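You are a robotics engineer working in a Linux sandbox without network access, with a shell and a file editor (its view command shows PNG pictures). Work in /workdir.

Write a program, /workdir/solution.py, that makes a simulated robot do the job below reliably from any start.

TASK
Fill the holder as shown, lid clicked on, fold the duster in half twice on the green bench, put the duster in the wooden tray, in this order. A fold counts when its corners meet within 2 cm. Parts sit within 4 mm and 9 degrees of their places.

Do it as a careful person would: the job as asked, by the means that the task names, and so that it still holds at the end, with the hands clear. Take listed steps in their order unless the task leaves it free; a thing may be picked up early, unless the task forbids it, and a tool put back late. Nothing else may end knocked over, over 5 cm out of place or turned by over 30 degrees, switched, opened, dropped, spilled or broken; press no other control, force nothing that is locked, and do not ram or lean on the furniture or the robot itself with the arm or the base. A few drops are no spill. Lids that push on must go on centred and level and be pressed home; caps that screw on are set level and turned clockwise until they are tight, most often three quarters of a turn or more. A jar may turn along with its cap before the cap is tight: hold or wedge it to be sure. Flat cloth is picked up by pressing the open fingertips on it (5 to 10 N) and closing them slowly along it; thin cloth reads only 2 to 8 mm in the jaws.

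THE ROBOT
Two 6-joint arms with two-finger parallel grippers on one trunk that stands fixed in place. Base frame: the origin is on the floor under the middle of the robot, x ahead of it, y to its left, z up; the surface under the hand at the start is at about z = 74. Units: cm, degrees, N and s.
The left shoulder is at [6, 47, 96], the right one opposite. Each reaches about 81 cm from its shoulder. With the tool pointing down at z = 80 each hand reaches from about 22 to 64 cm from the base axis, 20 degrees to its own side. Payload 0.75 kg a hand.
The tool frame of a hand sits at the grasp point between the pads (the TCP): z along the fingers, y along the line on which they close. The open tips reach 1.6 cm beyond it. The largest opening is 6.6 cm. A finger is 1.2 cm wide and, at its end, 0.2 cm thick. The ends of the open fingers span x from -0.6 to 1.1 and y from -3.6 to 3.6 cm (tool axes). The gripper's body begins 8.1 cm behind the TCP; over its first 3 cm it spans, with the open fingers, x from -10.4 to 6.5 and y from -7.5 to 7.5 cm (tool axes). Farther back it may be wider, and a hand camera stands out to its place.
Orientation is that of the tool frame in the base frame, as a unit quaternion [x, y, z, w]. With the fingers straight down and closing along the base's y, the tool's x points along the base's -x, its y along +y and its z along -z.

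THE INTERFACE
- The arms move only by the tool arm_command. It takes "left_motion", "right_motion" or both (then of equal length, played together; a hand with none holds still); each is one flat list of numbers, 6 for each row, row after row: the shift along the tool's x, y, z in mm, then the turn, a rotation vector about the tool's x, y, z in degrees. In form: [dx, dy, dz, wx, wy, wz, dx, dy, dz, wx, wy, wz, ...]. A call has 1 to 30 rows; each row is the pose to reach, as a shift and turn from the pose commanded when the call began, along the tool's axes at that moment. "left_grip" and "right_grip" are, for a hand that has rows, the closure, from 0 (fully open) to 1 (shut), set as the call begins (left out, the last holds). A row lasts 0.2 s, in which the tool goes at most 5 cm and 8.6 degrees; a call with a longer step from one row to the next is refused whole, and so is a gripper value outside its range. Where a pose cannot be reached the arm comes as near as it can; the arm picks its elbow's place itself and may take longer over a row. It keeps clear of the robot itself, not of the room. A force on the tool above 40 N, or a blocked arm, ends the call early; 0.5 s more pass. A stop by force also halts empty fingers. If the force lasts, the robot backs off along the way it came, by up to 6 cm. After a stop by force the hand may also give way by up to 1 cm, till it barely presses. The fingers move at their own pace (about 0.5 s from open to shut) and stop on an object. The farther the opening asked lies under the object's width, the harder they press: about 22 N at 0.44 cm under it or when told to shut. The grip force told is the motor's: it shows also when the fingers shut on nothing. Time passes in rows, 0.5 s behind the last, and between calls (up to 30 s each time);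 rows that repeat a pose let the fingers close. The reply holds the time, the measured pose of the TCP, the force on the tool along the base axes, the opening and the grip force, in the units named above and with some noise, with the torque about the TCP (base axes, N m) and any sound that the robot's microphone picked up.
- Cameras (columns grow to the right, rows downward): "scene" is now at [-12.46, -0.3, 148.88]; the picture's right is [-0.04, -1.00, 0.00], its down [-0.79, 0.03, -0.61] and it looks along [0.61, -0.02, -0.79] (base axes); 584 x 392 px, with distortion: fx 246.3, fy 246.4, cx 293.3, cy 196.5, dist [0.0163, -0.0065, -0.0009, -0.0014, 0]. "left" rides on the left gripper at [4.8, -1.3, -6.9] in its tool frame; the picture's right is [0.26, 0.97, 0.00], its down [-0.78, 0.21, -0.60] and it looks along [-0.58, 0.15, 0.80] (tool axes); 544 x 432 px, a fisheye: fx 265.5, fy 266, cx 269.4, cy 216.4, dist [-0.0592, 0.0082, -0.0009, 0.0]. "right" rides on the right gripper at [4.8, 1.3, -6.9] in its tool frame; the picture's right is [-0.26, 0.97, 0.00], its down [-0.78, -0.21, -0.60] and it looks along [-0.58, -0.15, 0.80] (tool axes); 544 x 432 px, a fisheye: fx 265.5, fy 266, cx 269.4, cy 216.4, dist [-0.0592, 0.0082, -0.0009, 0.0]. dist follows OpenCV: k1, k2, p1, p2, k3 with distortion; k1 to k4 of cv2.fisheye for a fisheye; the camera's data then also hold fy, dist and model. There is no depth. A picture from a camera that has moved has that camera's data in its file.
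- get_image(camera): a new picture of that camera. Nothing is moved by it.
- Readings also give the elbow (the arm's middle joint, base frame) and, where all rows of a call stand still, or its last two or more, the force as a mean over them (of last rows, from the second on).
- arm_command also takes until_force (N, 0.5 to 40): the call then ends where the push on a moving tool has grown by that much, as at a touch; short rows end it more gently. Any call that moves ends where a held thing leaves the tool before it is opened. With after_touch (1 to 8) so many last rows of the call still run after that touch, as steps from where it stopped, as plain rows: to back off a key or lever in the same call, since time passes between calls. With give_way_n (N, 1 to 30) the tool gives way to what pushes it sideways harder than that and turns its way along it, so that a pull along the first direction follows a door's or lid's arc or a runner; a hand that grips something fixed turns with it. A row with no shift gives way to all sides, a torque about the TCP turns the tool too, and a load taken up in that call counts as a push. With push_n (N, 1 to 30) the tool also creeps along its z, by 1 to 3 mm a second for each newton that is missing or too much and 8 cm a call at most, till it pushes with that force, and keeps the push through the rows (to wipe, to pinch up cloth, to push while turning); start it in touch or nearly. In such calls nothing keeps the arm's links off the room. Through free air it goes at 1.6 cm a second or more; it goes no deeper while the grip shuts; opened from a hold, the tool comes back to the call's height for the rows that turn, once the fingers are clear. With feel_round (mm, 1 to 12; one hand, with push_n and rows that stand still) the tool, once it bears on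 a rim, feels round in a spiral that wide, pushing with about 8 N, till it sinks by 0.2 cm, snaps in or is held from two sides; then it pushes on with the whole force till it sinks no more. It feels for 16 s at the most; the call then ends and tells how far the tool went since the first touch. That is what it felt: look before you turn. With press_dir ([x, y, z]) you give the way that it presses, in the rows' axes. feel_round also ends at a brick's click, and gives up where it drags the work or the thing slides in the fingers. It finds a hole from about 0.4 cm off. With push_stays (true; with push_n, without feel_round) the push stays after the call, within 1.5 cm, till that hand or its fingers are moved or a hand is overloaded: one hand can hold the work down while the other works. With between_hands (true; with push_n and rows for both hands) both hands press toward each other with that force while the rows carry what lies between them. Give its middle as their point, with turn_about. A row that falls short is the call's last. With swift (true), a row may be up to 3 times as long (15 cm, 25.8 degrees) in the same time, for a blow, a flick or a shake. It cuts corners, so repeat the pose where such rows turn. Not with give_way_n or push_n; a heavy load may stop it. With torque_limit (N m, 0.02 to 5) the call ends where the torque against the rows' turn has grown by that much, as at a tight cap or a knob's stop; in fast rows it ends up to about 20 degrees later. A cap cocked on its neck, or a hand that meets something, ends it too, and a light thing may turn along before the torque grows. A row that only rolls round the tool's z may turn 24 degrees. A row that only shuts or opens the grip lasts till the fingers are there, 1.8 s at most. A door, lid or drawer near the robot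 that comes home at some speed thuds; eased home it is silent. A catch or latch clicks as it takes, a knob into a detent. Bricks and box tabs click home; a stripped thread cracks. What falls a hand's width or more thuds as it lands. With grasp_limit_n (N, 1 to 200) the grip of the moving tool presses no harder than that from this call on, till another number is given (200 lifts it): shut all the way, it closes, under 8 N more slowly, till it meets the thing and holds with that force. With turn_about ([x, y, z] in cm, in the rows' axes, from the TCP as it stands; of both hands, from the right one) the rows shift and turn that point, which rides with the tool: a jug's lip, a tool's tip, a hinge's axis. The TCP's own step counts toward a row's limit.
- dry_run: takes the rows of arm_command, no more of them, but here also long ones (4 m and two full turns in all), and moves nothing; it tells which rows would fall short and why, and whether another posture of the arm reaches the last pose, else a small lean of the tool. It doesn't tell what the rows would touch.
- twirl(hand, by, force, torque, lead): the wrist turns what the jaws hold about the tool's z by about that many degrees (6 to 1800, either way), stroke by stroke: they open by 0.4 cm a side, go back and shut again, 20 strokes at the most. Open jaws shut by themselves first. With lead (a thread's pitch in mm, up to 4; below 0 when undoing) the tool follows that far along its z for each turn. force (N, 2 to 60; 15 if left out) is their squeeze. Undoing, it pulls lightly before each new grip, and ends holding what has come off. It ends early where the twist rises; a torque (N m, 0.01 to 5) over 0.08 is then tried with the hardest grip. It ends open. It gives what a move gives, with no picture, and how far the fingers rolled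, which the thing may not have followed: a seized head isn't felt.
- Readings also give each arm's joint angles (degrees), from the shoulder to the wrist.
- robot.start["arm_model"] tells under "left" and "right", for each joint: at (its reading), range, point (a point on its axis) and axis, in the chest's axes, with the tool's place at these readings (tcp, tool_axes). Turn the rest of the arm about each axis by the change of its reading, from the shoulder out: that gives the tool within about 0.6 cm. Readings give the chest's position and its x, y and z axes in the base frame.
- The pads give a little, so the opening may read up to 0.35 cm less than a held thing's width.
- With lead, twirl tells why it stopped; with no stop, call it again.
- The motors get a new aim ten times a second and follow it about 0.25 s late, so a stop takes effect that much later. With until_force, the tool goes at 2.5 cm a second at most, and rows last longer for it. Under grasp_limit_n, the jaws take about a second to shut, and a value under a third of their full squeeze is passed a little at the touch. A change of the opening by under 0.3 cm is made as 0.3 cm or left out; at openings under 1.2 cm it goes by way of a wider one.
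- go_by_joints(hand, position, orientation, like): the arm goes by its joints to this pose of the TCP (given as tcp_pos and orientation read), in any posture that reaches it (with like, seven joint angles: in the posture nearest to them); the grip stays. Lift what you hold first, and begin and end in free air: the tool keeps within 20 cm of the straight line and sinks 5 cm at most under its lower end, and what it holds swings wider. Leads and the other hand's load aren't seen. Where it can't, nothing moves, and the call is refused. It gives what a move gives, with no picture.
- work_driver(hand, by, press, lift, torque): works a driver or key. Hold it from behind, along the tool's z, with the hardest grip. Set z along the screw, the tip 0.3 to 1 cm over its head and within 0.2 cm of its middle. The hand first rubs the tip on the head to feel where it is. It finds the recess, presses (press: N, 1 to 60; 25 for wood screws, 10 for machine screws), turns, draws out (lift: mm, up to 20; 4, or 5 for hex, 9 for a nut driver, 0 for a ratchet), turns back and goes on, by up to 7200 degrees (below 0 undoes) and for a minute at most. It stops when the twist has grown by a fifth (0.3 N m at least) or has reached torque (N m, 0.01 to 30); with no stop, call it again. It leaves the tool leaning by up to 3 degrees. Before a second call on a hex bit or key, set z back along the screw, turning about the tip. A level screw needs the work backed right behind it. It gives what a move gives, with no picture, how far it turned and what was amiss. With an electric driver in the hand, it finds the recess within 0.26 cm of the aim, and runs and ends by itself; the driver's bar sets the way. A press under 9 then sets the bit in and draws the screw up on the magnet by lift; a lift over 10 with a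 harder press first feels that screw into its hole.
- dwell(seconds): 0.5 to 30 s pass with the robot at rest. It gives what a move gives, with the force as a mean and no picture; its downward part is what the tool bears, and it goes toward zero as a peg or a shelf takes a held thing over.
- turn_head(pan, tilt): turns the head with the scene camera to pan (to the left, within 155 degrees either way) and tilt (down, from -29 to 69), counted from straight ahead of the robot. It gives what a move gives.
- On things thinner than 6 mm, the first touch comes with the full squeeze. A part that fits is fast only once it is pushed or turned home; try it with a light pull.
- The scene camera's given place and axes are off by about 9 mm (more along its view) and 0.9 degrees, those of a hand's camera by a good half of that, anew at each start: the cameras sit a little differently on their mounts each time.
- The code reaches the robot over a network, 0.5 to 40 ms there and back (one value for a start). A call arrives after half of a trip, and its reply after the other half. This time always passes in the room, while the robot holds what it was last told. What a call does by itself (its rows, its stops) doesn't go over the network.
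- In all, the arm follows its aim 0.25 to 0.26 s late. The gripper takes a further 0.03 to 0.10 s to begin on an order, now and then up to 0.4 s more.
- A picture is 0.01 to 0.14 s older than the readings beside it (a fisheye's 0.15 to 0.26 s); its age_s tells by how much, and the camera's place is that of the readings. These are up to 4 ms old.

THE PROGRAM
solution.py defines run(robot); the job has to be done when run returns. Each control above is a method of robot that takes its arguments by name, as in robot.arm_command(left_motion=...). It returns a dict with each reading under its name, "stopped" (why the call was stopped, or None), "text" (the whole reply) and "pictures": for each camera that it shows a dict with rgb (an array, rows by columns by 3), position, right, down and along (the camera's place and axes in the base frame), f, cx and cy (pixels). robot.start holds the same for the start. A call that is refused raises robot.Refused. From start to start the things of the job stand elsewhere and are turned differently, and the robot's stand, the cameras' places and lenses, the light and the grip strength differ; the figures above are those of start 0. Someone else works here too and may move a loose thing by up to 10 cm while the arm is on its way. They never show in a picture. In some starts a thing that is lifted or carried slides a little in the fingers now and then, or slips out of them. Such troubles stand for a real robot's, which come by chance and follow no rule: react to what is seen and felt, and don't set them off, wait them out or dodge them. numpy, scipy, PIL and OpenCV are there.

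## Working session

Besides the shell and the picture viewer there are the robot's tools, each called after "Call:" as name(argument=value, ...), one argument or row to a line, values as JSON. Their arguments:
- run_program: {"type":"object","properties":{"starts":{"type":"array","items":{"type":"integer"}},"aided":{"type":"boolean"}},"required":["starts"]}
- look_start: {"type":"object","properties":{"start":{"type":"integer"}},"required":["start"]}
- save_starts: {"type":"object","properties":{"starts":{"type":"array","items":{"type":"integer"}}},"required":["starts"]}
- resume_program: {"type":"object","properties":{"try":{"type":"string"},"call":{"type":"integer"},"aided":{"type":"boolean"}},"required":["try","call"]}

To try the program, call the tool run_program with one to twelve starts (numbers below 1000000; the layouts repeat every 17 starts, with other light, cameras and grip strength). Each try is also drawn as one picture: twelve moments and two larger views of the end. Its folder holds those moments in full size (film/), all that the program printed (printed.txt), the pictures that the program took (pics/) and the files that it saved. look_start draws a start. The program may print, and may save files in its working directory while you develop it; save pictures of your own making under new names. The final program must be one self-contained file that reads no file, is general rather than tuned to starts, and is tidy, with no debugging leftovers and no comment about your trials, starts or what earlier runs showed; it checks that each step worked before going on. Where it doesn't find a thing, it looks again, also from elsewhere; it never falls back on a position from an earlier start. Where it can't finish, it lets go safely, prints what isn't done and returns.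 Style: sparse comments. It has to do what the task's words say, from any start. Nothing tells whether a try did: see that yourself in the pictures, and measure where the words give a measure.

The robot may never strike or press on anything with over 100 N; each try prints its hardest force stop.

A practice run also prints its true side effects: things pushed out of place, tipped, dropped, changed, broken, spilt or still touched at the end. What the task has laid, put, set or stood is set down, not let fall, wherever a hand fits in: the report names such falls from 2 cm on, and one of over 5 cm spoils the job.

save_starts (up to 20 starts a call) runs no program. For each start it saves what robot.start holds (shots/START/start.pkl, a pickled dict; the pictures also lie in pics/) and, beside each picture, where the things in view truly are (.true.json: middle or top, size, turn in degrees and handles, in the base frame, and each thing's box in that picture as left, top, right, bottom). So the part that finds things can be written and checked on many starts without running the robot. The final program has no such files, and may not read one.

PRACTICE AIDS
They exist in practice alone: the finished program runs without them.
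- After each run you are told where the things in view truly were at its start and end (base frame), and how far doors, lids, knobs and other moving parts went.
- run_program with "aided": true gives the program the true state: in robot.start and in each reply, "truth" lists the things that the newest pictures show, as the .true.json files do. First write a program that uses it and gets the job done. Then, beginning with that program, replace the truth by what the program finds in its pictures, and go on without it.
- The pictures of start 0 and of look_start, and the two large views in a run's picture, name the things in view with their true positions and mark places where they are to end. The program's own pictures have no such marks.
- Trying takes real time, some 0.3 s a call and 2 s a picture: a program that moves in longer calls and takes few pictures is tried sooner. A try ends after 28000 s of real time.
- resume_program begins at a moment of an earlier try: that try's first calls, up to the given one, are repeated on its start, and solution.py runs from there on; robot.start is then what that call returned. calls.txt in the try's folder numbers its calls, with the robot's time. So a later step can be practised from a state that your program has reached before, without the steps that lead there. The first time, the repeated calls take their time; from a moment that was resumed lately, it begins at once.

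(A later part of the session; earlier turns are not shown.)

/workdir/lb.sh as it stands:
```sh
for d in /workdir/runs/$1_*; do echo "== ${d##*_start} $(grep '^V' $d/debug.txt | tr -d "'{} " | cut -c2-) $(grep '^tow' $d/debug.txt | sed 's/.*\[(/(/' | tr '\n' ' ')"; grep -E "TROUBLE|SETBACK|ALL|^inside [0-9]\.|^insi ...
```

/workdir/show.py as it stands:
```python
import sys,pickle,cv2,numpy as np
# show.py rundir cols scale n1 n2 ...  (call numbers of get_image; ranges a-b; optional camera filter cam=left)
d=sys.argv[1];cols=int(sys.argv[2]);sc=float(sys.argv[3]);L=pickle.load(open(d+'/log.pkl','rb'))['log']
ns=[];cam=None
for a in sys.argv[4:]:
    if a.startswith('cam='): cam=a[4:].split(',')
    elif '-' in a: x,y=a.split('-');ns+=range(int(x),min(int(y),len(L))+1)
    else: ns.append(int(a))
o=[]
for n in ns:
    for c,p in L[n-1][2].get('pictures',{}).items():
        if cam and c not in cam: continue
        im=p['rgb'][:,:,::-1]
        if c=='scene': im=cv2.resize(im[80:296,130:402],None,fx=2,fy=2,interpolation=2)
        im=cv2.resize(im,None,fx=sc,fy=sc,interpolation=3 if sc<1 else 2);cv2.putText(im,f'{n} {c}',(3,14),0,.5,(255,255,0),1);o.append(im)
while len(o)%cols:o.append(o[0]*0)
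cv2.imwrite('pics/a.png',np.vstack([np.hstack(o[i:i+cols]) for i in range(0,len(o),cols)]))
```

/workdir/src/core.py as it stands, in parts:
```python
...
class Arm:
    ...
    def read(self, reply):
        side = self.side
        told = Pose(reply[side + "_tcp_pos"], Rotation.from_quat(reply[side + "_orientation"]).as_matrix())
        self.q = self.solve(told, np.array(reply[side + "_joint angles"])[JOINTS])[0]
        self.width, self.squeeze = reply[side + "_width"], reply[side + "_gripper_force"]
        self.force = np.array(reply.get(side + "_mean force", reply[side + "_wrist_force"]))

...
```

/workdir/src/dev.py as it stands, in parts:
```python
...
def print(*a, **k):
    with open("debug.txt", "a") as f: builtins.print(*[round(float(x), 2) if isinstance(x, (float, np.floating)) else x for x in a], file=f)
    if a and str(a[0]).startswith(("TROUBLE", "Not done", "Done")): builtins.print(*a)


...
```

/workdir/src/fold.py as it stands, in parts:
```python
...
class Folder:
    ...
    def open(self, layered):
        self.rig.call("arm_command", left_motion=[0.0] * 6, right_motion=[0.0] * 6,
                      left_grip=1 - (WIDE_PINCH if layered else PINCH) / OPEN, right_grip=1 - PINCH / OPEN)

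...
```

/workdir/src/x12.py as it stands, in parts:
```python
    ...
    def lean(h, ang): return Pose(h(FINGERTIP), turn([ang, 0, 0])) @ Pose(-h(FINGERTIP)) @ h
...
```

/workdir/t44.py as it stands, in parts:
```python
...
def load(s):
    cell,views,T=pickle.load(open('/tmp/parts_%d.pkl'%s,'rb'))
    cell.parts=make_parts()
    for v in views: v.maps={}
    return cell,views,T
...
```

```bash
cd /workdir; python - <<'E'
import numpy as np
C={72:[[62.8,-30.5],[62.0,-31.4],[62.4,-30.4],[62.4,-30.4]],73:[[53.9,-43.9],[53.2,-44.9],[53.4,-43.8],[53.4,-43.8]],74:[[54.1,-29.9],[52.7,-31.3],[53.0,-30.5],[53.1,-30.4]],75:[[47.3,-41.0],[46.8,-40.6],[45.8,-38.4],[48.0,-41.8]],76:[[55.3,-32.5],[54.6,-33.0],[54.9,-32.8],[54.6,-32.8]],77:[[65.1,-35.3],[64.7,-36.0],[65.3,-34.5],[64.6,-34.8]],78:[[51.8,-42.6],[50.8,-42.6],[51.3,-42.1],[50.9,-42.1]],79:[[51.9,-27.0],[51.5,-28.3],[51.2,-27.1],[51.0,-27.3]]}
for k,c in C.items():
    c=np.array(c); print(k,np.linalg.norm(c[:,None]-c,axis=2).max().round(2))
E
for s in 72 73 74 75 76 77 78 79; do echo == $s; sed -n '/^time/,$p' runs/161_start$s/debug.txt | grep -E "clings|SETBACK|AGAIN|heel|band|pinched|eased|hanging|gripped|lifted|less" | tr '\n' '|' | sed 's/  */ /g'; echo; done; sed -n '/^time/,$p' runs/161_start75/debug.txt
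```

```text
72 1.2
73 1.22
74 1.98
75 4.05
76 0.86
77 1.62
78 1.03
79 1.36
== 72
238 pinched w 0.2 0.19| eased 0.2 0.19 -0.1 -0.3 0.17 0.35|242 hanging w 0.2 0.19| clings 0.0 0.01 -0.23| clings 0.0 0.0 -0.46| band [0.07 0.06] [1.4 1.68]| band [0.05 0.06] [1.42 1.68]| heel [-0.85 -1.1 ] [0.6 0.6] 0.36|281 pinched w 0.25 0.18| eased 0.25 0.18 -0.2 -0.8 0.19 0.5| lifted 0.0 [ 0.03 0.07 -1.24]|286 hanging w 0.24 0.17| clings 0.0 0.02 -0.48| clings 0.0 0.03 -0.45|313 gripped w 3.34 0.3|
== 73
294 pinched w 0.2 0.2| eased 0.2 0.2 0.1 -0.1 0.55 0.51|298 hanging w 0.2 0.2| clings 0.0 -0.01 -0.05| clings 0.0 -0.01 -0.22| band [0.05 0.07] [1.56 1.81]| band [0.07 0.11] [1.59 1.83]| heel [-1.21 -1.44] [0.36 0.44] 0.13|335 pinched w 0.53 0.17| eased 0.25 0.17 -0.6 -0.4 0.26 0.41| lifted 0.0 [ 0.08 0.05 -1.02]|340 hanging w 0.25 0.17| clings 0.0 0.01 -0.4| clings 0.29 0.04 -0.36|368 gripped w 3.33 0.25|
== 74
230 pinched w 0.22 0.18| eased 0.22 0.18 0.8 -0.6 0.14 0.32|234 hanging w 0.22 0.18| clings 0.0 -0.01 -0.26| clings 0.0 -0.02 -0.38| band [0.09 0.08] [1.22 1.51]| band [0.11 0.12] [1.3 1.56]| heel [-1.07 -1.39] [0.25 0.25] 0.36| heel [-0.92 -1.2 ] [0.31 0.39] 0.37|271 pinched w 0.22 0.9| eased 0.22 0.22 -0.4 0.6 0.39 0.65| lifted 0.0 [ 0.03 0.11 -1.25]|276 hanging w 0.25 0.22| clings 0.0 0.02 -0.86| clings 0.0 0.04 -0.36|304 gripped w 3.35 0.4|
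== 75
245 pinched w 0.22 0.22| eased 0.22 0.22 -1.0 -1.3 0.57 0.34|249 hanging w 0.22 0.22| clings 0.0 0.03 -0.28| clings 0.0 0.0 -0.4| band [0.05 0.11] [1.56 1.77]| band [0.12 0.18] [1.5 1.8]| heel [-1.14 -1.35] [0.36 0.44] -0.03|283 pinched w 0.25 0.18| eased 0.25 0.18 0.0 0.6 0.32 0.42| lifted 0.02 [ 0.08 0.11 -1.26]|288 hanging w 0.25 0.18| clings 0.0 0.03 -0.56| clings 0.0 0.01 -0.46|316 gripped w 3.35 0.4|
== 76
245 pinched w 0.21 0.18| eased 0.21 0.18 0.4 2.0 0.17 0.31|249 hanging w 0.21 0.18| clings 0.0 0.01 -0.24| clings 0.0 -0.0 -0.35| band [0.06 0.09] [1.41 1.74]| band [-0.02 0. ] [1.44 1.78]| heel [-1.03 -1.36] [0.45 0.45] -0.01|288 pinched w 0.24 0.18| eased 0.24 0.18 -0.2 -0.5 0.23 0.6| lifted 0.0 [ 0.04 0.08 -1.27]|293 hanging w 0.24 0.18| clings 0.0 0.01 -0.5| clings 0.0 0.04 -0.48|325 gripped w 3.36 0.42|
== 77
220 pinched w 0.59 0.78| eased 0.2 0.2 0.0 -0.3 0.25 0.22|224 hanging w 0.2 0.2| clings 0.0 -0.01 -0.26| clings 0.0 -0.05 -0.34| band [0.06 0.05] [1.51 1.79]| band [0.09 0.08] [1.47 1.75]| heel [-1.06 -1.35] [0.45 0.45] 0.05|259 pinched w 0.74 0.2| eased 0.27 0.2 0.4 -0.6 0.3 0.41| lifted 0.0 [ 0.02 0.12 -1.29]|264 hanging w 0.27 0.2| clings 0.0 -0.01 -0.78| clings 0.0 0.01 -0.46|296 gripped w 3.24 0.27|
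== 78
286 pinched w 0.27 0.2| eased 0.2 0.2 0.2 0.5 0.27 0.27|290 hanging w 0.2 0.2| clings 0.0 -0.03 -0.33| clings 0.0 -0.0 -0.33| band [0.1 0.1] [1.51 1.78]| band [0.1 0.11] [1.47 1.82]| heel [-1.19 -1.45] [0.35 0.35] 0.07|323 pinched w 0.82 0.17| eased 0.27 0.17 0.4 0.7 0.3 0.35| lifted 0.0 [ 0.09 0.08 -1.19]|328 hanging w 0.31 0.17| clings 0.0 0.04 -0.58| clings 0.0 0.02 -0.47|359 gripped w 3.3 0.54|
== 79
239 pinched w 0.67 0.18| eased 0.18 0.18 -0.6 -0.5 0.25 0.48|242 hanging w 0.18 0.18| clings 0.0 0.01 -0.26| clings 0.0 0.01 -0.35| band [0.07 0.04] [1.49 1.79]| band [0.07 0.06] [1.54 1.83]| heel [-0.98 -1.3 ] [0.55 0.55] 0.01|280 pinched w 0.22 0.26| eased 0.22 0.18 -0.9 0.1 0.25 0.38| lifted 0.0 [ 0.03 0.08 -1.22]|285 hanging w 0.26 0.18| clings 0.0 0.01 -0.79| clings 0.0 0.09 -0.42|313 gripped w 3.26 0.81|
time 549.91
  tray 1.0
232 outline area 1188 ext 34.0 34.2 w 6.59 6.59
plan [0. 0. 0.] [30.85 -5.5  74.  ] [(-97, 10), (83, 0)]
  rim [47.4   3.82 74.02] ends 2 0.03
  rim [ 43.14 -30.2   73.94] ends 2 -0.11
   bear 0 [-0.04 -0.15  0.28] tilt -0.09 F [-3.4   3.75  9.06]
   bear 0 [-0.08 -0.07  0.24] tilt 0.15 F [-1.65 -0.64  8.02]
245 pinched w 0.22 0.22
  eased 0.22 0.22 -1.0 -1.3 0.57 0.34
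249 hanging w 0.22 0.22
  clings 0.0 0.03 -0.28
  clings 0.0 0.0 -0.4
  tray 1.0
263 outline area 618 ext 17.0 34.1 w 3.31 3.28
plan [0. 0. 0.] [29.8 -8.  74. ] [(1, 15), (1, -6)]
  rim [29.12 -4.65 73.86] ends 2 -0.3
  rim [46.56 -5.04 73.78] ends 2 -0.41
  band [0.05 0.11] [1.56 1.77]
  band [0.12 0.18] [1.5 1.8]
   bear 1 [0.02 0.03 0.21] tilt -0.0 F [-0.88  0.53  8.25]
  heel [-1.14 -1.35] [0.36 0.44] -0.03
   bear 0 [ 0.04 -0.06  0.38] tilt 0.18 F [-0.76 -0.95  9.69]
283 pinched w 0.25 0.18
  eased 0.25 0.18 0.0 0.6 0.32 0.42
  lifted 0.02 [ 0.08  0.11 -1.26]
288 hanging w 0.25 0.18
  clings 0.0 0.03 -0.56
  clings 0.0 0.01 -0.46
  tray 1.0
302 outline area 353 ext 19.3 15.9 w 3.35 3.28
state f2.pkl 303
inside 49.37 [-3.58 40.89] -1.7
tow [36.88 -9.56 74.  ] 8.26 [(94, 18)] 28.0
316 gripped w 3.35 0.4
318 towed w 3.35 0.22
  tray 1.0
325 outline area 319 ext 14.9 18.2 w 3.35 2.41
inside 9.85 [ 0.05 -0.29] 5.34
time 946.04
```

```bash
cd /workdir; python show.py runs/161_start75 4 0.7 262-303; for s in 72 73 74 75 76 77 78 79; do grep -E "outline|^plan" runs/161_start$s/debug.txt | sed 's/ w .*//' | tr '\n' '|'; echo; done
```

```text
225 outline area 1185 ext 34.4 33.4|plan [0. 0. 0.] [30.85 -5.5  74.  ] [(-92, 0), (88, 0)]|256 outline area 622 ext 16.8 34.5|plan [0. 0. 0.] [29.8 -8.  74. ] [(1, 20), (1, -6)]|300 outline area 324 ext 17.9 16.0|322 outline area 273 ext 15.0 15.9|
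277 outline area 1199 ext 34.2 33.5|plan [0. 0. 0.] [32.35 -5.5  74.  ] [(-92, 44), (88, 0)]|312 outline area 631 ext 16.9 34.3|plan [0. 0. 0.] [ 31.4 -10.5  74. ] [(0, 25), (0, 0)]|355 outline area 322 ext 17.8 16.0|377 outline area 292 ext 15.8 15.9|
212 outline area 1179 ext 34.2 33.6|plan [0. 0. 0.] [30.85 -5.5  74.  ] [(-94, 0), (86, 0)]|248 outline area 610 ext 17.3 33.9|plan [0. 0. 0.] [29.8 -8.  74. ] [(1, 20), (1, 0)]|290 outline area 314 ext 17.7 15.8|313 outline area 295 ext 15.5 16.6|
232 outline area 1188 ext 34.0 34.2|plan [0. 0. 0.] [30.85 -5.5  74.  ] [(-97, 10), (83, 0)]|263 outline area 618 ext 17.0 34.1|plan [0. 0. 0.] [29.8 -8.  74. ] [(1, 15), (1, -6)]|302 outline area 353 ext 19.3 15.9|325 outline area 319 ext 14.9 18.2|
230 outline area 1182 ext 33.8 33.9|plan [0. 0. 0.] [30.85 -5.5  74.  ] [(-92, 0), (88, 0)]|263 outline area 614 ext 16.9 34.0|plan [0. 0. 0.] [29.8 -8.  74. ] [(1, 15), (1, -6)]|308 outline area 321 ext 18.0 15.8|334 outline area 294 ext 15.0 16.2|
206 outline area 1159 ext 33.8 33.7|plan [0. 0. 0.] [30.85 -5.5  74.  ] [(-85, 0), (95, 0)]|238 outline area 603 ext 16.9 34.1|plan [0. 0. 0.] [29.8 -8.  74. ] [(1, 15), (1, -6)]|279 outline area 309 ext 17.3 16.3|305 outline area 297 ext 16.0 15.9|
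268 outline area 1173 ext 34.3 33.6|plan [0. 0. 0.] [30.85 -5.5  74.  ] [(85, -6), (85, 0)]|304 outline area 612 ext 17.2 33.9|plan [0. 0. 0.] [29.8 -8.  74. ] [(1, 15), (1, -6)]|342 outline area 314 ext 17.4 16.3|368 outline area 276 ext 14.8 16.1|
225 outline area 1181 ext 34.3 33.8|plan [0. 0. 0.] [30.85 -5.5  74.  ] [(-91, 0), (89, 0)]|256 outline area 622 ext 17.1 34.1|plan [0. 0. 0.] [29.8 -8.  74. ] [(0, 15), (0, -6)]|299 outline area 324 ext 18.1 16.0|322 outline area 298 ext 15.3 16.7|
```

View /workdir/pics/a.png

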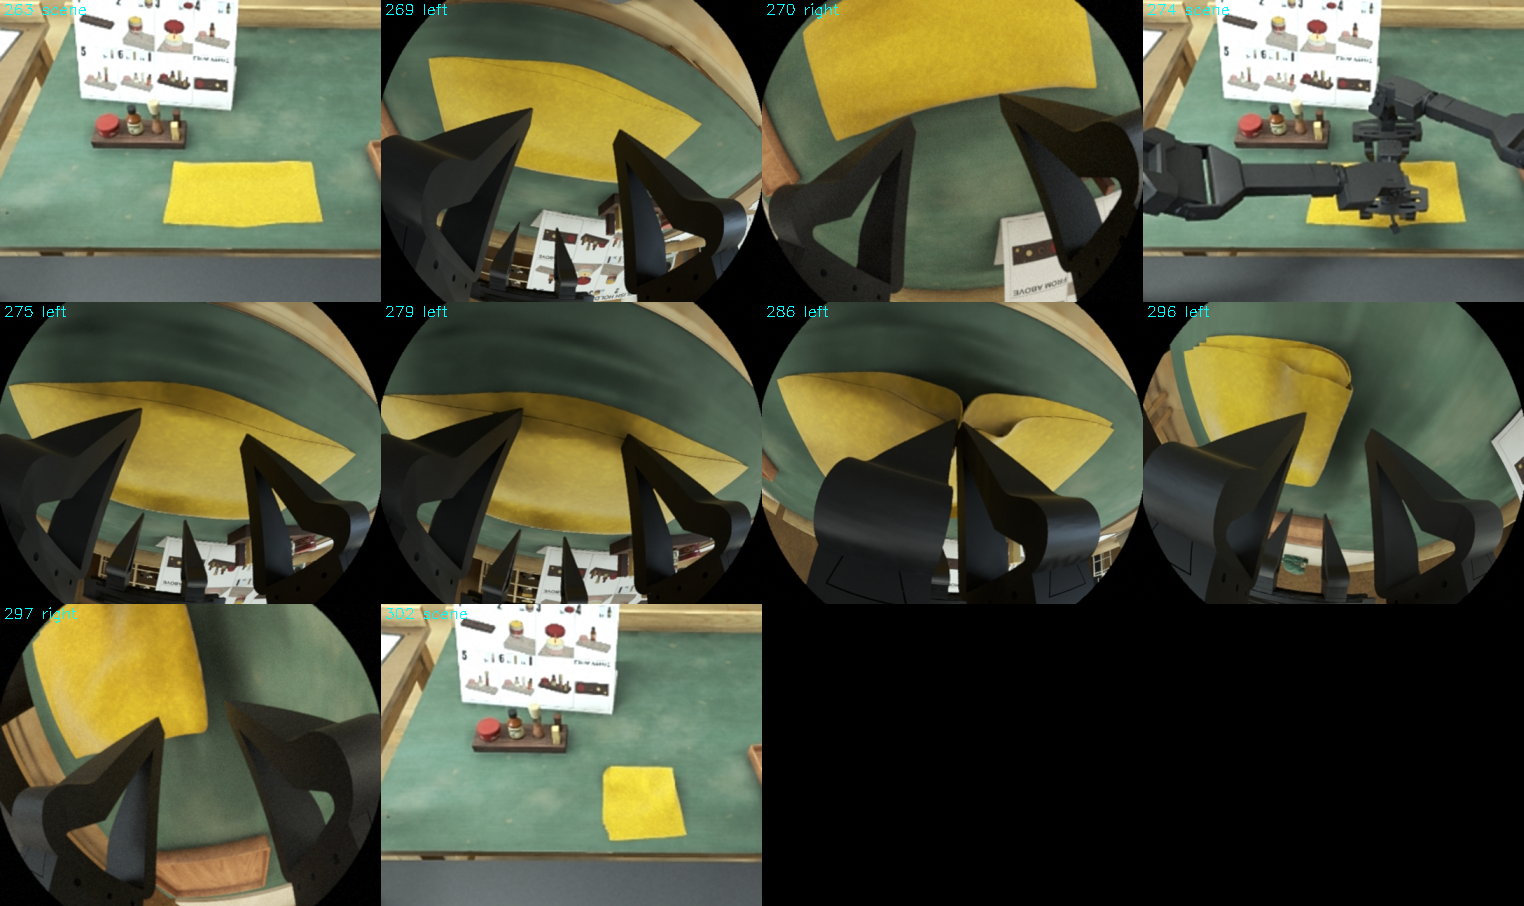

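```bash
cd /workdir; cat > t103.py <<'E'
import sys,pickle,cv2,numpy as np,re,glob
o=[]
for d in sys.argv[1:]:
    d='runs/'+d.replace('_','_start'); T=open(d+'/debug.txt').read().split('\n'); L=pickle.load(open(d+'/log.pkl','rb'))['log']
    i=[k for k,l in enumerate(T) if 'lifted' in l][0]; n=int([l for l in T[:i] if 'pinched' in l][-1].split()[0])
    m=[k for k in range(n,len(L)) if L[k][0]=='get_image' and L[k][1]['camera']=='left'][0]
    im=L[m][2]['pictures']['left']['rgb'][60:260,:,::-1].copy()
    res=[l for l in T if 'outline' in l and 'ALL' in l]
    cv2.putText(im,d[5:]+' '+(res[0].split(' x ')[1] if res else ''),(3,14),0,.5,(255,255,0),1); o.append(im)
while len(o)%3:o.append(o[0]*0)
cv2.imwrite('pics/a.png',np.vstack([np.hstack(o[i:i+3]) for i in range(0,len(o),3)]))
E
python t96.py 149 150 151 152 153 2>/dev/null | awk '{print}' | grep -E "= ([2-9])" ; python t103.py 161_75 153_9 151_0 161_72 161_73 161_74 161_76 161_77 161_78 161_79 160_0 160_3 160_4 160_8 160_14
```

```text
3   F  7.7 12.7 h 0.55 near L 5.0 U 4.5 far L 3.7 U 3.5 | rot L -0.6 U -0.4 sh -0.2 -0.3 w 0.20 0.44 | t -0.4 u  1.0 = 2.4  
9   F 12.2 13.5 h 0.50 near L 4.2 U 4.1 far L 5.0 U 5.4 | rot L -2.0 U -1.4 sh  0.4  0.5 w 0.66 0.37 | t  1.8 u  0.8 = 2.7  
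8   F  5.6  5.7 h 0.45 near L 4.1 U 4.0 far L 3.5 U 3.8 | rot L -0.1 U -1.4 sh  0.9  0.2 w 0.26 0.89 | t  4.5 u -0.7 = 5.3  AGAIN ['right'] 0.2 0.03
13  F  9.5 10.0 h 0.40 near L 4.0 U 2.9 far L 3.3 U 3.3 | rot L  0.1 U -0.5 sh  0.2  0.1 w 0.56 0.86 | t -1.2 u -1.1 = 2.6  
34  F  5.1 10.4 h 0.60 near L 4.1 U 3.7 far L 3.2 U 3.5 | rot L -0.7 U -1.6 sh  0.3 -0.3 w 0.22 0.75 | t  0.4 u  0.5 = 2.0  
36  F  9.5  8.1 h 0.40 near L 4.0 U 4.1 far L 3.8 U 4.5 | rot L -1.9 U -2.9 sh  0.2 -0.3 w 0.29 0.89 | t -2.2 u -0.7 = 3.3  SETBACK the left hand can't reach [56.7  5.8 75.8]
42  F  5.8  6.7 h 0.60 near L 4.0 U 4.0 far L 2.9 U 3.5 | rot L -0.3 U  0.2 sh -0.4 -0.2 w 0.71 0.76 | t -1.4 u  0.4 = 4.3  
0   F  7.9  8.6 h 0.45 near L 4.1 U 4.2 far L 3.9 U 4.3 | rot L  1.8 U  2.1 sh  0.3  0.8 w 0.36 1.04 | t  3.5 u  1.0 = 5.0 4.8 AGAIN ['right'] 0.7 0.0
9   F  7.8  8.4 h 0.30 near L 4.3 U 4.1 far L 3.2 U 3.4 | rot L -0.5 U -0.1 sh -0.5 -0.1 w 0.35 0.29 | t -0.3 u  0.1 = 2.6 2.7 
9   F  8.7  8.8 h 0.60 near L 4.2 U 3.5 far L 3.1 U 3.0 | rot L -0.5 U  0.2 sh -0.8 -0.5 w 0.68 0.26 | t -1.6 u -0.2 = 4.3  
36  F  9.9  4.8 h -0.71 near L 3.9 U 4.0 far L 1.7 U 1.5 | rot L -2.2 U -2.6 sh  1.1  1.2 w 0.27 0.00 | t  1.2 u  0.3 = 3.1  SETBACK the left hand can't reach [56.7  5.8 75.8] AGAIN 0.27 0.0
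38  F  7.0  4.3 h -1.64 near L 3.7 U 3.7 far L 1.4 U 1.5 | rot L  2.8 U  2.8 sh  0.3  0.3 w 0.73 0.00 | t -0.1 u -0.7 = 2.1  AGAIN 0.73 0.0 SETBACK the duster is not in both hands
42  F  7.6 10.5 h 0.06 near L 2.8 U 4.0 far L 1.3 U 1.2 | rot L -6.0 U -5.6 sh -1.6 -1.6 w 0.32 0.00 | t  2.6 u -0.1 = 3.5  AGAIN 0.32 0.0 SETBACK the duster is not in both hands
```

View /workdir/pics/a.png

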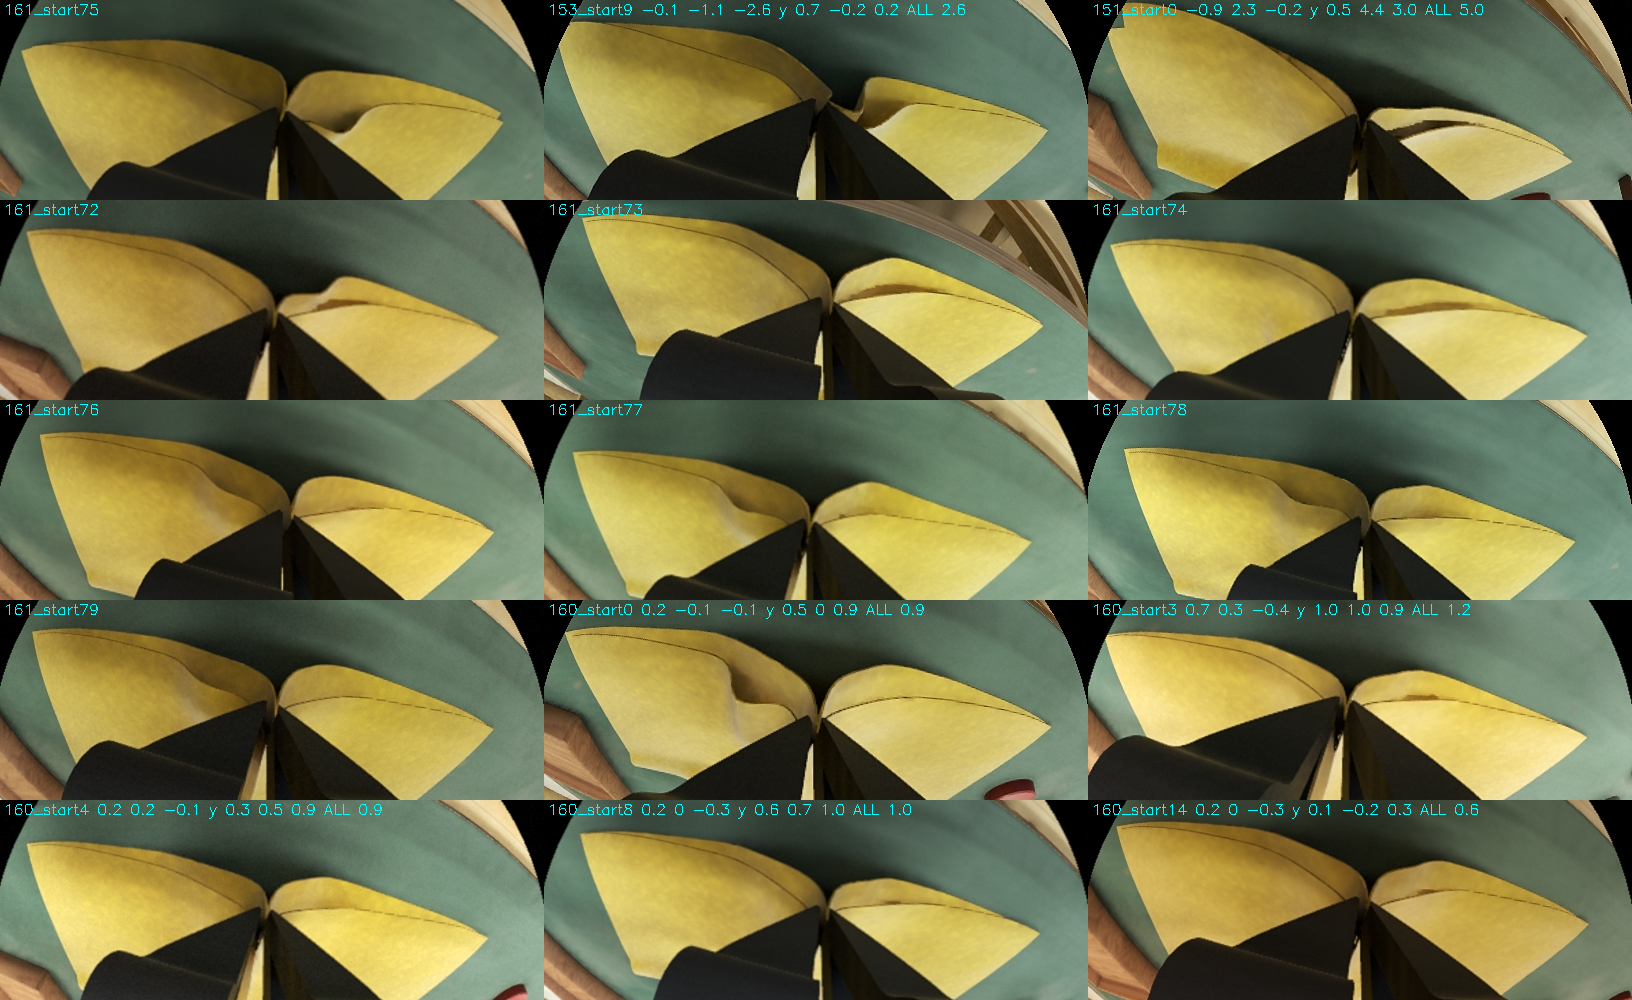

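```bash
cd /workdir; cat > t104.py <<'E'
import sys,glob,re,numpy as np,pickle
np.set_printoptions(precision=2,suppress=True,linewidth=220)
num=lambda l:[float(x) for x in re.findall(r'-?\d+\.?\d*(?:e-?\d+)?',l)]
rows=[]
for a in sys.argv[1:]:
  for d in sorted(glob.glob('/workdir/runs/%s_*'%a),key=lambda d:int(d.split('start')[1])):
    try: T=open(d+'/debug.txt').read().split('\n')
    except: continue
    if any('AGAIN' in l for l in T): continue
    res=[l for l in T if 'outline' in l and 'ALL' in l]
    g=lambda l:num(l.split('c3')[1].replace('c0','').replace('c1-2','').replace('c2',''))
    f1=[l for l in T if 'outline' in l and 'c1-2' in l and abs(num(l.split('c0')[1])[0])<8]
    pin=[l for l in T if 'pinched' in l and 'c1-2' in l and abs(num(l.split('c0')[1])[0])<8]
    if not(res and f1 and pin): continue
    f,p=g(f1[-1]),g(pin[0]); r=num(res[0].split(' x ')[1])
    C=lambda v:np.array([[v[0]+v[2],v[1]+v[3]],[v[0]+v[6]+v[4],v[1]+v[7]+v[5]],[v[0]+v[6],v[1]+v[7]],[v[0],v[1]]])
    D=C(p)-C(f); k=T.index(pin[0]); B=[num(l) for l in T[:k] if 'bear' in l][-2:]; H=num([l for l in T[:k] if ' heel' in l][-1])
    plan=[l for l in T[:k] if l.startswith('plan')][-1]; lean=num(plan.split('[(')[1])
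    L=pickle.load(open(d+'/log.pkl','rb'))['log']; n=int(pin[0].split()[0])
    R0,R1=L[n-2][2],L[n-1][2]
    dp=np.array(R1['left_tcp_pos'])-R0['left_tcp_pos']
    rows.append((r[2],'%-8s L %4.1f U %4.1f | sh %4.1f %4.1f rot %4.1f %4.1f | tilt %5.2f %5.2f F %s %4.1f heel %s lean %d w %.2f %.2f tq %s %s dp %s %s'%(d[14:].replace('start',''),r[2],r[1]-r[0],D[3,1]+D[2,1],D[0,1]+D[1,1],D[3,0]-D[2,0],D[0,0]-D[1,0],B[0][4],B[1][4],np.array(B[0][5:]).round(1),B[1][-1],np.array(H),lean[1],p[8],p[9],R0['left_wrist_torque'],R1['left_wrist_torque'],dp,re.sub(r"[{}' ]|stow': [01],?",'',T[0][2:])[:12])))
for _,l in sorted(rows): print(l)
E
python t104.py 149 150 151 153 160
```

```text
Traceback (most recent call last):
  File "/workdir/t104.py", line 21, in <module>
    dp=np.array(R1['left_tcp_pos'])-R0['left_tcp_pos']
                ~~^^^^^^^^^^^^^^^^
KeyError: 'left_tcp_pos'
```

```bash
cd /workdir; python - <<'E'
s=open('t104.py').read()
s=s.replace("R0,R1=L[n-2][2],L[n-1][2]","m=max(k for k in range(n) if L[k][1].get('grasp_limit_n')); R0,R1=L[m-1][2],L[m][2]")
open('t104.py','w').write(s)
E
python t104.py 149 150 151 153 160
```

```text
150_42   L -4.0 U -0.3 | sh -0.4 -0.2 rot -0.3  0.2 | tilt  0.13 -0.16 F [-0.7 -0.6  5.8]  6.7 heel [-0.73 -1.    0.6   0.6   0.04] lean 20 w 0.71 0.76 tq [0.2, 0.04, 0.03] [0.02, 0.02, -0.02] dp [0.19 0.16 0.02] far:4.4
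153_9    L -2.6 U -1.0 | sh -0.5 -0.1 rot -0.5 -0.1 | tilt  0.10  0.05 F [-0.8  2.   7.8]  8.4 heel [-1.2  -1.5   0.26  0.34  0.07] lean 15 w 0.35 0.29 tq [-0.21, 0.07, -0.04] [-0.09, 0.0, -0.01] dp [-0.04 -0.18  0.35] 
149_12   L -0.9 U -0.1 | sh  0.7  0.3 rot  0.2  0.0 | tilt  0.03  0.21 F [-0.6  1.   5.1] 10.6 heel [-0.76 -1.05  0.51  0.59  0.27] lean 15 w 0.24 0.19 tq [0.01, 0.02, -0.03] [-0.05, 0.01, 0.04] dp [ 0.03  0.05 -0.01] far:3.6
150_3    L -0.8 U -1.0 | sh  0.9  0.6 rot  0.8  0.6 | tilt -0.22 -0.07 F [-0.8 -0.3  5.7]  8.7 heel [-0.64 -0.9   0.61  0.69  0.16] lean 20 w 0.22 0.18 tq [0.08, 0.07, 0.07] [0.0, -0.02, 0.0] dp [0.05 0.03 0.  ] far:3.6
151_3    L -0.6 U -0.3 | sh  0.8  0.5 rot  0.0 -0.4 | tilt -0.16  0.07 F [-0.5 -0.6  4.2]  8.8 heel [-1.21 -1.64  0.64  0.56  0.16] lean 25 w 0.62 0.18 tq [-0.05, 0.01, -0.03] [0.0, -0.01, 0.02] dp [ 0.08 -0.02  0.07] 
153_12   L -0.6 U -0.5 | sh  0.2  0.0 rot  0.5  0.3 | tilt -0.18 -0.12 F [-0.6 -0.4  7.6]  5.1 heel [-0.73 -1.08  0.59  0.51  0.31] lean 20 w 0.81 0.16 tq [0.12, 0.01, 0.02] [-0.04, -0.04, -0.03] dp [0.07 0.01 0.01] 
153_37   L -0.6 U -0.4 | sh  0.3  0.1 rot  0.0  0.0 | tilt  0.03 -0.17 F [-0.9  1.4  7.5]  9.8 heel [-0.7  -0.97  0.54  0.46  0.23] lean 20 w 0.38 0.16 tq [-0.1, 0.04, -0.02] [-0.07, 0.0, -0.03] dp [ 0.01 -0.01  0.  ] 
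149_3    L -0.5 U -1.8 | sh -0.2 -0.3 rot -0.6 -0.4 | tilt -0.08  0.06 F [-0.2 -1.2  7.7] 12.7 heel [-0.61 -0.89  0.55  0.55  0.15] lean 15 w 0.20 0.44 tq [0.21, 0.06, 0.01] [0.0, 0.01, 0.0] dp [0.2  0.03 0.01] Fr:15,Fl:12
149_9    L -0.5 U  0.6 | sh  0.4  0.5 rot -2.0 -1.4 | tilt -0.06  0.13 F [-1.6  1.  12.2] 13.5 heel [-0.9  -1.21  0.5   0.5   0.06] lean 15 w 0.66 0.37 tq [0.03, 0.16, -0.01] [-0.12, -0.03, -0.02] dp [ 0.04 -0.12  0.05] Fr:15,Fl:12
153_3    L -0.5 U -1.0 | sh  0.5  0.2 rot  0.1 -0.1 | tilt -0.17  0.05 F [-0.9  1.4  7.4]  8.7 heel [-0.82 -1.09  0.5   0.5   0.16] lean 20 w 0.20 0.16 tq [-0.02, 0.03, 0.03] [-0.05, -0.03, 0.0] dp [0.01 0.02 0.01] 
160_12   L -0.5 U -0.1 | sh  0.2 -0.0 rot  0.1  0.1 | tilt  0.04  0.21 F [-0.9  0.6  7.9]  6.2 heel [-0.81 -1.2   0.55  0.55  0.28] lean 20 w 0.70 0.16 tq [-0.01, 0.1, -0.01] [-0.05, -0.06, -0.05] dp [ 0.07 -0.09  0.04] bite:2.9,sco
149_13   L -0.4 U -0.8 | sh  0.2  0.1 rot  0.1 -0.5 | tilt  0.10  0.15 F [-1.2  0.1  9.5] 10.0 heel [-1.23 -1.49  0.36  0.44  0.01] lean 20 w 0.56 0.86 tq [0.0, 0.08, -0.05] [-0.03, 0.01, 0.01] dp [ 0.09 -0.09 -0.01] pr:3.3,wide:
150_12   L -0.4 U -0.8 | sh  0.1  0.2 rot  0.3  0.3 | tilt -0.06 -0.03 F [-0.8  1.2  7.7]  4.9 heel [-0.88 -1.2   0.5   0.5   0.28] lean 20 w 0.81 0.27 tq [0.01, 0.06, -0.03] [-0.01, -0.03, -0.02] dp [ 0.06 -0.07  0.02] far:4.4
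151_12   L -0.4 U  0.1 | sh  0.3  0.1 rot  0.2  0.1 | tilt  0.08 -0.12 F [-0.2  0.4  6.4]  7.1 heel [-0.63 -0.94  0.5   0.5   0.28] lean 20 w 0.62 0.16 tq [-0.04, 0.01, 0.04] [-0.08, -0.08, -0.03] dp [ 0.03 -0.07  0.06] 
153_14   L -0.4 U -0.1 | sh  0.4  0.4 rot  0.3  0.6 | tilt  0.08 -0.04 F [-1.3  2.2  8.3]  6.2 heel [-0.91 -1.25  0.6   0.6  -0.  ] lean 20 w 0.53 0.19 tq [-0.07, 0.09, -0.04] [-0.04, 0.06, 0.0] dp [ 0.08 -0.03  0.02] 
160_3    L -0.4 U -0.4 | sh  0.2  0.3 rot -0.1  0.1 | tilt  0.00  0.05 F [-0.7 -0.1 11.1]  9.1 heel [-0.64 -0.92  0.55  0.55  0.15] lean 20 w 0.40 0.16 tq [0.03, 0.05, 0.04] [-0.02, 0.02, -0.02] dp [0.   0.01 0.  ] bite:3.2,sco
149_38   L -0.3 U -0.4 | sh  1.1  1.1 rot  0.5  0.7 | tilt  0.15 -0.04 F [-0.7 -1.  12.8] 13.9 heel [-0.88 -1.15  0.46  0.54  0.24] lean 15 w 0.22 0.78 tq [-0.29, 0.02, -0.01] [-0.11, 0.01, 0.01] dp [ 0.02  0.   -0.01] Fr:15,Fl:12
149_4    L -0.3 U -0.2 | sh  0.4  0.2 rot -0.1  0.1 | tilt -0.05  0.09 F [-0.7  1.6  6.8]  8.0 heel [-0.99 -1.32  0.55  0.55  0.28] lean 15 w 0.27 0.41 tq [-0.16, 0.07, -0.01] [0.02, 0.05, 0.02] dp [ 0.06 -0.09 -0.01] far:3.6
149_42   L -0.3 U -0.2 | sh  0.4  0.5 rot  0.3  0.4 | tilt  0.01 -0.03 F [-0.4  0.   7.3]  6.6 heel [-0.92 -1.21  0.55  0.55  0.03] lean 15 w 0.81 0.83 tq [0.22, 0.05, 0.07] [0.01, 0.03, 0.04] dp [ 0.04 -0.02 -0.01] far:3.6
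150_13   L -0.3 U  0.0 | sh  0.2  0.4 rot  0.1  0.3 | tilt  0.12  0.13 F [-1.2  3.3  8.5]  9.5 heel [-1.03 -1.24  0.45  0.45  0.01] lean 20 w 0.23 0.59 tq [0.05, 0.01, 0.01] [0.0, 0.01, 0.03] dp [ 0.09 -0.14  0.01] far:3.6
151_2    L -0.3 U -0.1 | sh  0.8  1.4 rot  0.1  0.4 | tilt  0.08  0.11 F [ 0.2 -0.3  9. ]  6.8 heel [-1.1  -1.51  0.35  0.35  0.14] lean 25 w 0.32 0.22 tq [-0.04, -0.03, -0.05] [0.04, 0.03, 0.02] dp [ 0.05  0.01 -0.01] 
160_14   L -0.3 U -0.2 | sh  0.1  0.0 rot -0.1  0.0 | tilt  0.09 -0.01 F [-0.9  1.4  7.8]  5.9 heel [-1.01 -1.36  0.5   0.5   0.02] lean 20 w 0.29 0.17 tq [-0.07, 0.07, -0.03] [0.01, 0.04, 0.0] dp [ 0.03 -0.11 -0.01] bite:3.2,sco
160_8    L -0.3 U -0.2 | sh  0.4  0.1 rot  0.3  0.2 | tilt -0.06 -0.18 F [-0.9  0.9  8.2]  7.2 heel [-0.91 -1.2   0.4   0.4   0.06] lean 20 w 0.26 0.17 tq [0.18, 0.01, 0.0] [-0.09, 0.01, 0.02] dp [0.03 0.02 0.  ] bite:3.2,sco
150_34   L -0.2 U -0.3 | sh  1.1  0.8 rot  0.4  0.6 | tilt  0.12 -0.07 F [-0.  -0.2  5.6]  9.0 heel [-1.17 -1.39  0.31  0.39  0.36] lean 25 w 0.23 0.19 tq [-0.15, 0.02, 0.02] [-0.06, -0.03, -0.01] dp [-0.04  0.05 -0.02] far:4.4
150_8    L -0.2 U  0.1 | sh  0.3 -0.0 rot -0.3 -0.2 | tilt -0.12  0.10 F [-0.7 -0.9 10. ]  6.5 heel [-1.   -1.3   0.5   0.5   0.06] lean 15 w 0.33 0.17 tq [0.31, 0.02, 0.03] [-0.02, 0.0, 0.01] dp [ 0.18  0.1  -0.01] far:3.6
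151_36   L -0.2 U -0.2 | sh  0.6  0.5 rot -0.1  0.1 | tilt -0.01  0.12 F [-1.2 -0.8 10.8]  8.7 heel [-0.9  -1.21  0.44  0.36  0.01] lean 20 w 0.70 0.16 tq [0.2, 0.09, 0.08] [-0.05, 0.07, -0.03] dp [0.01 0.04 0.01] 
151_42   L -0.2 U  0.5 | sh  0.6  0.5 rot  0.0  0.2 | tilt  0.22 -0.07 F [ 0.5 -1.5  6.3]  9.9 heel [-0.84 -1.1   0.6   0.6   0.02] lean 15 w 0.46 0.21 tq [0.01, 0.07, 0.01] [-0.02, 0.02, 0.01] dp [0.06 0.04 0.01] 
151_8    L -0.2 U  0.2 | sh  0.2  0.0 rot  0.1  0.2 | tilt -0.05 -0.21 F [-0.4 -1.1  8.1]  8.9 heel [-1.01 -1.35  0.41  0.49  0.04] lean 15 w 0.40 0.17 tq [0.12, 0.05, 0.02] [-0.05, -0.02, -0.02] dp [ 0.09 -0.06  0.03] 
153_2    L -0.2 U  1.0 | sh  0.3  0.5 rot -0.1  0.3 | tilt  0.03 -0.14 F [-2.2  3.2 10.4]  9.9 heel [-1.   -1.3   0.45  0.45  0.12] lean 25 w 0.83 0.22 tq [0.05, 0.01, 0.06] [-0.1, -0.08, 0.02] dp [ 0.01 -0.16  0.06] 
153_47   L -0.2 U -0.1 | sh  0.5  0.3 rot  0.1  0.3 | tilt -0.17  0.01 F [-0.7 -0.8  7.5]  7.8 heel [-1.14 -1.45  0.31  0.39  0.11] lean 25 w 0.26 0.18 tq [-0.17, 0.02, -0.01] [0.01, 0.03, 0.0] dp [ 0.    0.01 -0.01] 
160_2    L -0.2 U  0.1 | sh  0.5  0.3 rot  0.2  0.5 | tilt -0.12 -0.02 F [-0.  -0.5  4.6]  6.3 heel [-1.11 -1.45  0.45  0.45  0.13] lean 25 w 0.27 0.17 tq [0.1, 0.04, 0.03] [0.05, 0.04, 0.01] dp [ 0.07 -0.03  0.02] bite:2.9,sco
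160_42   L -0.2 U  0.2 | sh  0.4  0.2 rot -0.1  0.2 | tilt  0.10  0.21 F [-1.2  0.8  6.5]  9.3 heel [-0.94 -1.25  0.55  0.55  0.07] lean 25 w 0.57 0.21 tq [0.04, 0.05, 0.0] [0.03, 0.05, 0.02] dp [ 0.06 -0.04 -0.01] bite:3.2,sco
149_36   L -0.1 U -0.7 | sh  0.2 -0.3 rot -1.9 -2.9 | tilt -0.09  0.06 F [-1.3  1.2  9.5]  8.1 heel [-0.89 -1.15  0.36  0.44  0.01] lean 15 w 0.29 0.89 tq [0.11, 0.1, 0.06] [-0.08, -0.03, 0.02] dp [ 0.06 -0.1   0.01] pr:3.3,wide:
150_0    L -0.1 U -0.3 | sh  0.7  0.2 rot  0.4  0.1 | tilt  0.07  0.11 F [-0.7  0.3  7.6]  7.7 heel [-1.16 -1.42  0.5   0.5   0.34] lean 25 w 0.31 0.60 tq [-0.18, 0.02, -0.02] [0.04, 0.04, 0.02] dp [ 0.02 -0.03 -0.02] far:3.6
150_2    L -0.1 U  0.2 | sh  0.4  0.3 rot  0.0  0.2 | tilt -0.00 -0.11 F [-0.6  0.5  7.6]  8.3 heel [-1.1  -1.4   0.35  0.35  0.11] lean 25 w 0.36 0.17 tq [0.07, 0.07, 0.07] [-0.03, -0.03, -0.03] dp [-0.01 -0.07  0.03] far:3.6
150_38   L -0.1 U -0.3 | sh  0.3  0.5 rot -0.4 -0.5 | tilt -0.01  0.04 F [-0.6  0.3  8.3]  6.5 heel [-0.93 -1.25  0.49  0.41  0.27] lean 20 w 0.26 0.16 tq [0.0, 0.07, 0.0] [0.0, -0.03, -0.01] dp [ 0.01 -0.07  0.01] far:4.4
150_4    L -0.1 U -0.2 | sh  0.2  0.3 rot -0.2 -0.1 | tilt -0.03  0.14 F [-0.7  1.6  7.1]  6.0 heel [-1.21 -1.5   0.4   0.4   0.28] lean 20 w 0.30 0.22 tq [-0.13, 0.07, -0.03] [0.05, 0.07, -0.01] dp [ 0.04 -0.08  0.03] far:3.6
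150_9    L -0.1 U  0.0 | sh  0.5 -0.0 rot  0.0 -0.3 | tilt  0.03  0.15 F [-0.8  0.5  7. ]  7.6 heel [-0.96 -1.25  0.5   0.5   0.07] lean 25 w 0.33 0.35 tq [-0.06, 0.06, -0.01] [0.01, -0.01, 0.05] dp [ 0.05 -0.05  0.01] far:3.6
151_9    L -0.1 U  0.1 | sh  0.0 -0.2 rot -0.5 -0.5 | tilt -0.19  0.07 F [-1.2  0.9  9.1]  9.6 heel [-0.88 -1.2   0.45  0.45  0.09] lean 15 w 0.53 0.20 tq [-0.02, 0.07, 0.02] [0.0, 0.06, 0.04] dp [-0.06 -0.08 -0.03] 
153_0    L -0.1 U  0.2 | sh  0.4 -0.1 rot -0.1 -0.4 | tilt -0.19 -0.01 F [-0.7 -0.9  9.6]  6.1 heel [-1.06 -1.41  0.45  0.45  0.3 ] lean 25 w 0.39 0.18 tq [-0.18, 0.05, 0.02] [0.01, 0.01, 0.03] dp [-0.02  0.09  0.  ] 
153_4    L -0.1 U -0.2 | sh  0.6  0.1 rot  0.2  0.1 | tilt  0.07 -0.07 F [-0.7  0.6  8. ]  8.3 heel [-1.19 -1.45  0.31  0.39  0.27] lean 20 w 0.27 0.30 tq [-0.18, 0.05, 0.02] [-0.02, 0.03, 0.01] dp [0.01 0.02 0.  ] 
153_8    L -0.1 U  0.2 | sh  0.7  0.2 rot  0.1  0.2 | tilt -0.10  0.14 F [-0.5 -0.1  7.7]  8.8 heel [-1.   -1.34  0.4   0.4   0.03] lean 15 w 0.33 0.20 tq [0.28, 0.03, 0.01] [0.04, 0.03, -0.02] dp [0.04 0.02 0.  ] 
160_0    L -0.1 U -0.3 | sh  1.3  0.4 rot  0.8 -0.2 | tilt  0.06  0.18 F [-0.4 -1.   5.1]  6.9 heel [-1.2  -1.56  0.54  0.46  0.33] lean 25 w 0.23 0.60 tq [-0.18, 0.07, -0.01] [0.04, 0.0, -0.03] dp [-0.02  0.13 -0.02] bite:2.9,sco
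160_13   L -0.1 U  0.0 | sh  0.2  0.3 rot -0.1  0.2 | tilt  0.06  0.15 F [-1.2  1.6  8.8] 10.9 heel [-1.16 -1.45  0.4   0.4   0.04] lean 20 w 0.73 0.17 tq [0.01, 0.08, -0.03] [-0.03, 0.01, -0.05] dp [ 0.03 -0.08 -0.02] bite:2.9,sco
160_34   L -0.1 U  0.1 | sh  0.4  0.1 rot  0.2  0.3 | tilt -0.21 -0.16 F [-0.   0.2  4.7]  5.6 heel [-1.12 -1.4   0.31  0.39  0.31] lean 20 w 0.26 0.18 tq [-0.04, 0.0, -0.01] [-0.04, 0.03, 0.0] dp [ 0.   -0.01 -0.01] bite:2.9,sco
160_36   L -0.1 U  0.2 | sh  0.1 -0.0 rot -0.1 -0.1 | tilt -0.04 -0.10 F [-0.7  0.8 10.8]  7.9 heel [-0.89 -1.15  0.36  0.44  0.02] lean 20 w 0.26 0.20 tq [0.06, 0.09, 0.02] [-0.07, -0.04, 0.0] dp [ 0.05 -0.08 -0.03] bite:3.2,sco
160_4    L -0.1 U  0.0 | sh  0.4 -0.0 rot  0.0  0.1 | tilt -0.01  0.04 F [-0.3  1.   7.6]  7.7 heel [-0.91 -1.21  0.5   0.5   0.24] lean 15 w 0.30 0.24 tq [-0.1, 0.09, 0.02] [0.01, 0.06, 0.02] dp [0.07 0.02 0.  ] bite:3.2,sco
160_47   L -0.1 U  0.0 | sh  0.5  0.6 rot  0.2  0.6 | tilt -0.02 -0.11 F [-0.2 -1.2  8.3]  7.6 heel [-1.09 -1.4   0.31  0.39  0.11] lean 20 w 0.23 0.20 tq [-0.12, 0.02, 0.01] [-0.03, 0.02, 0.01] dp [-0.02  0.02 -0.01] bite:2.9,sco
149_0    L  0.0 U -0.1 | sh  0.7  0.7 rot  0.2  0.4 | tilt -0.00 -0.16 F [-0.1 -0.8  7.7] 12.3 heel [-1.02 -1.3   0.51  0.59  0.31] lean 20 w 0.60 0.21 tq [-0.19, -0.02, 0.02] [-0.06, -0.08, -0.04] dp [-0.01 -0.05  0.01] Fr:15,Fl:12
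149_2    L  0.0 U -0.7 | sh  0.4  0.1 rot  0.2 -0.2 | tilt -0.09  0.01 F [-1.2 -0.2 10.5] 10.6 heel [-0.61 -0.9   0.55  0.55  0.09] lean 15 w 0.28 0.18 tq [0.25, 0.1, 0.08] [0.04, 0.01, 0.02] dp [ 0.16 -0.02  0.02] far:3.6
151_13   L  0.0 U  0.1 | sh  0.4  0.2 rot  0.1  0.3 | tilt  0.16  0.02 F [-1.5  1.9  9.2] 10.1 heel [-1.08 -1.34  0.41  0.49  0.02] lean 25 w 0.26 0.17 tq [0.01, 0.06, -0.02] [0.03, 0.0, 0.02] dp [ 0.   -0.03  0.  ] 
151_34   L  0.0 U  0.1 | sh  0.1 -0.2 rot -0.4 -0.2 | tilt -0.14 -0.05 F [-0.6  0.3 10.8]  7.8 heel [-0.9  -1.26  0.59  0.51  0.31] lean 20 w 0.25 0.18 tq [-0.03, -0.01, -0.04] [-0.01, 0.06, -0.02] dp [ 0.03 -0.02  0.  ] 
151_4    L  0.0 U  0.0 | sh  0.5  0.1 rot  0.3  0.0 | tilt -0.12 -0.22 F [-0.5  0.7  8.4]  7.2 heel [-0.77 -1.12  0.64  0.56  0.25] lean 15 w 0.30 0.30 tq [-0.01, 0.08, 0.04] [0.06, 0.08, -0.02] dp [ 0.08 -0.01  0.  ] 
153_13   L  0.0 U  0.1 | sh  0.3  0.4 rot -0.1  0.3 | tilt  0.15  0.03 F [-0.8  1.8  8.3]  7.8 heel [-1.29 -1.55  0.3   0.3   0.01] lean 20 w 0.23 0.20 tq [-0.09, 0.06, -0.01] [-0.07, -0.04, 0.0] dp [ 0.01 -0.11  0.  ] 
149_34   L  0.1 U -0.2 | sh  0.3 -0.3 rot -0.7 -1.6 | tilt -0.08  0.06 F [-0.  -0.7  5.1] 10.4 heel [-0.9 -1.2  0.6  0.6  0.3] lean 15 w 0.22 0.75 tq [-0.1, 0.06, -0.01] [0.02, 0.05, 0.02] dp [ 0.02  0.   -0.01] pr:3.3,wide:
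150_36   L  0.1 U -0.1 | sh  0.5  0.2 rot -0.2 -0.1 | tilt  0.09 -0.01 F [-0.8  0.7  8.7]  7.2 heel [-0.92 -1.21  0.6   0.6   0.  ] lean 20 w 0.34 0.18 tq [0.02, 0.08, 0.06] [0.05, 0.06, -0.04] dp [0.07 0.02 0.  ] far:3.6
151_38   L  0.1 U -0.1 | sh  1.0  0.2 rot -0.3 -0.1 | tilt -0.00 -0.21 F [-1.   0.9  7.6]  7.0 heel [-0.78 -1.05  0.56  0.64  0.27] lean 15 w 0.36 0.16 tq [0.01, 0.08, 0.0] [-0.03, 0.02, -0.02] dp [0.02 0.02 0.  ] 
```

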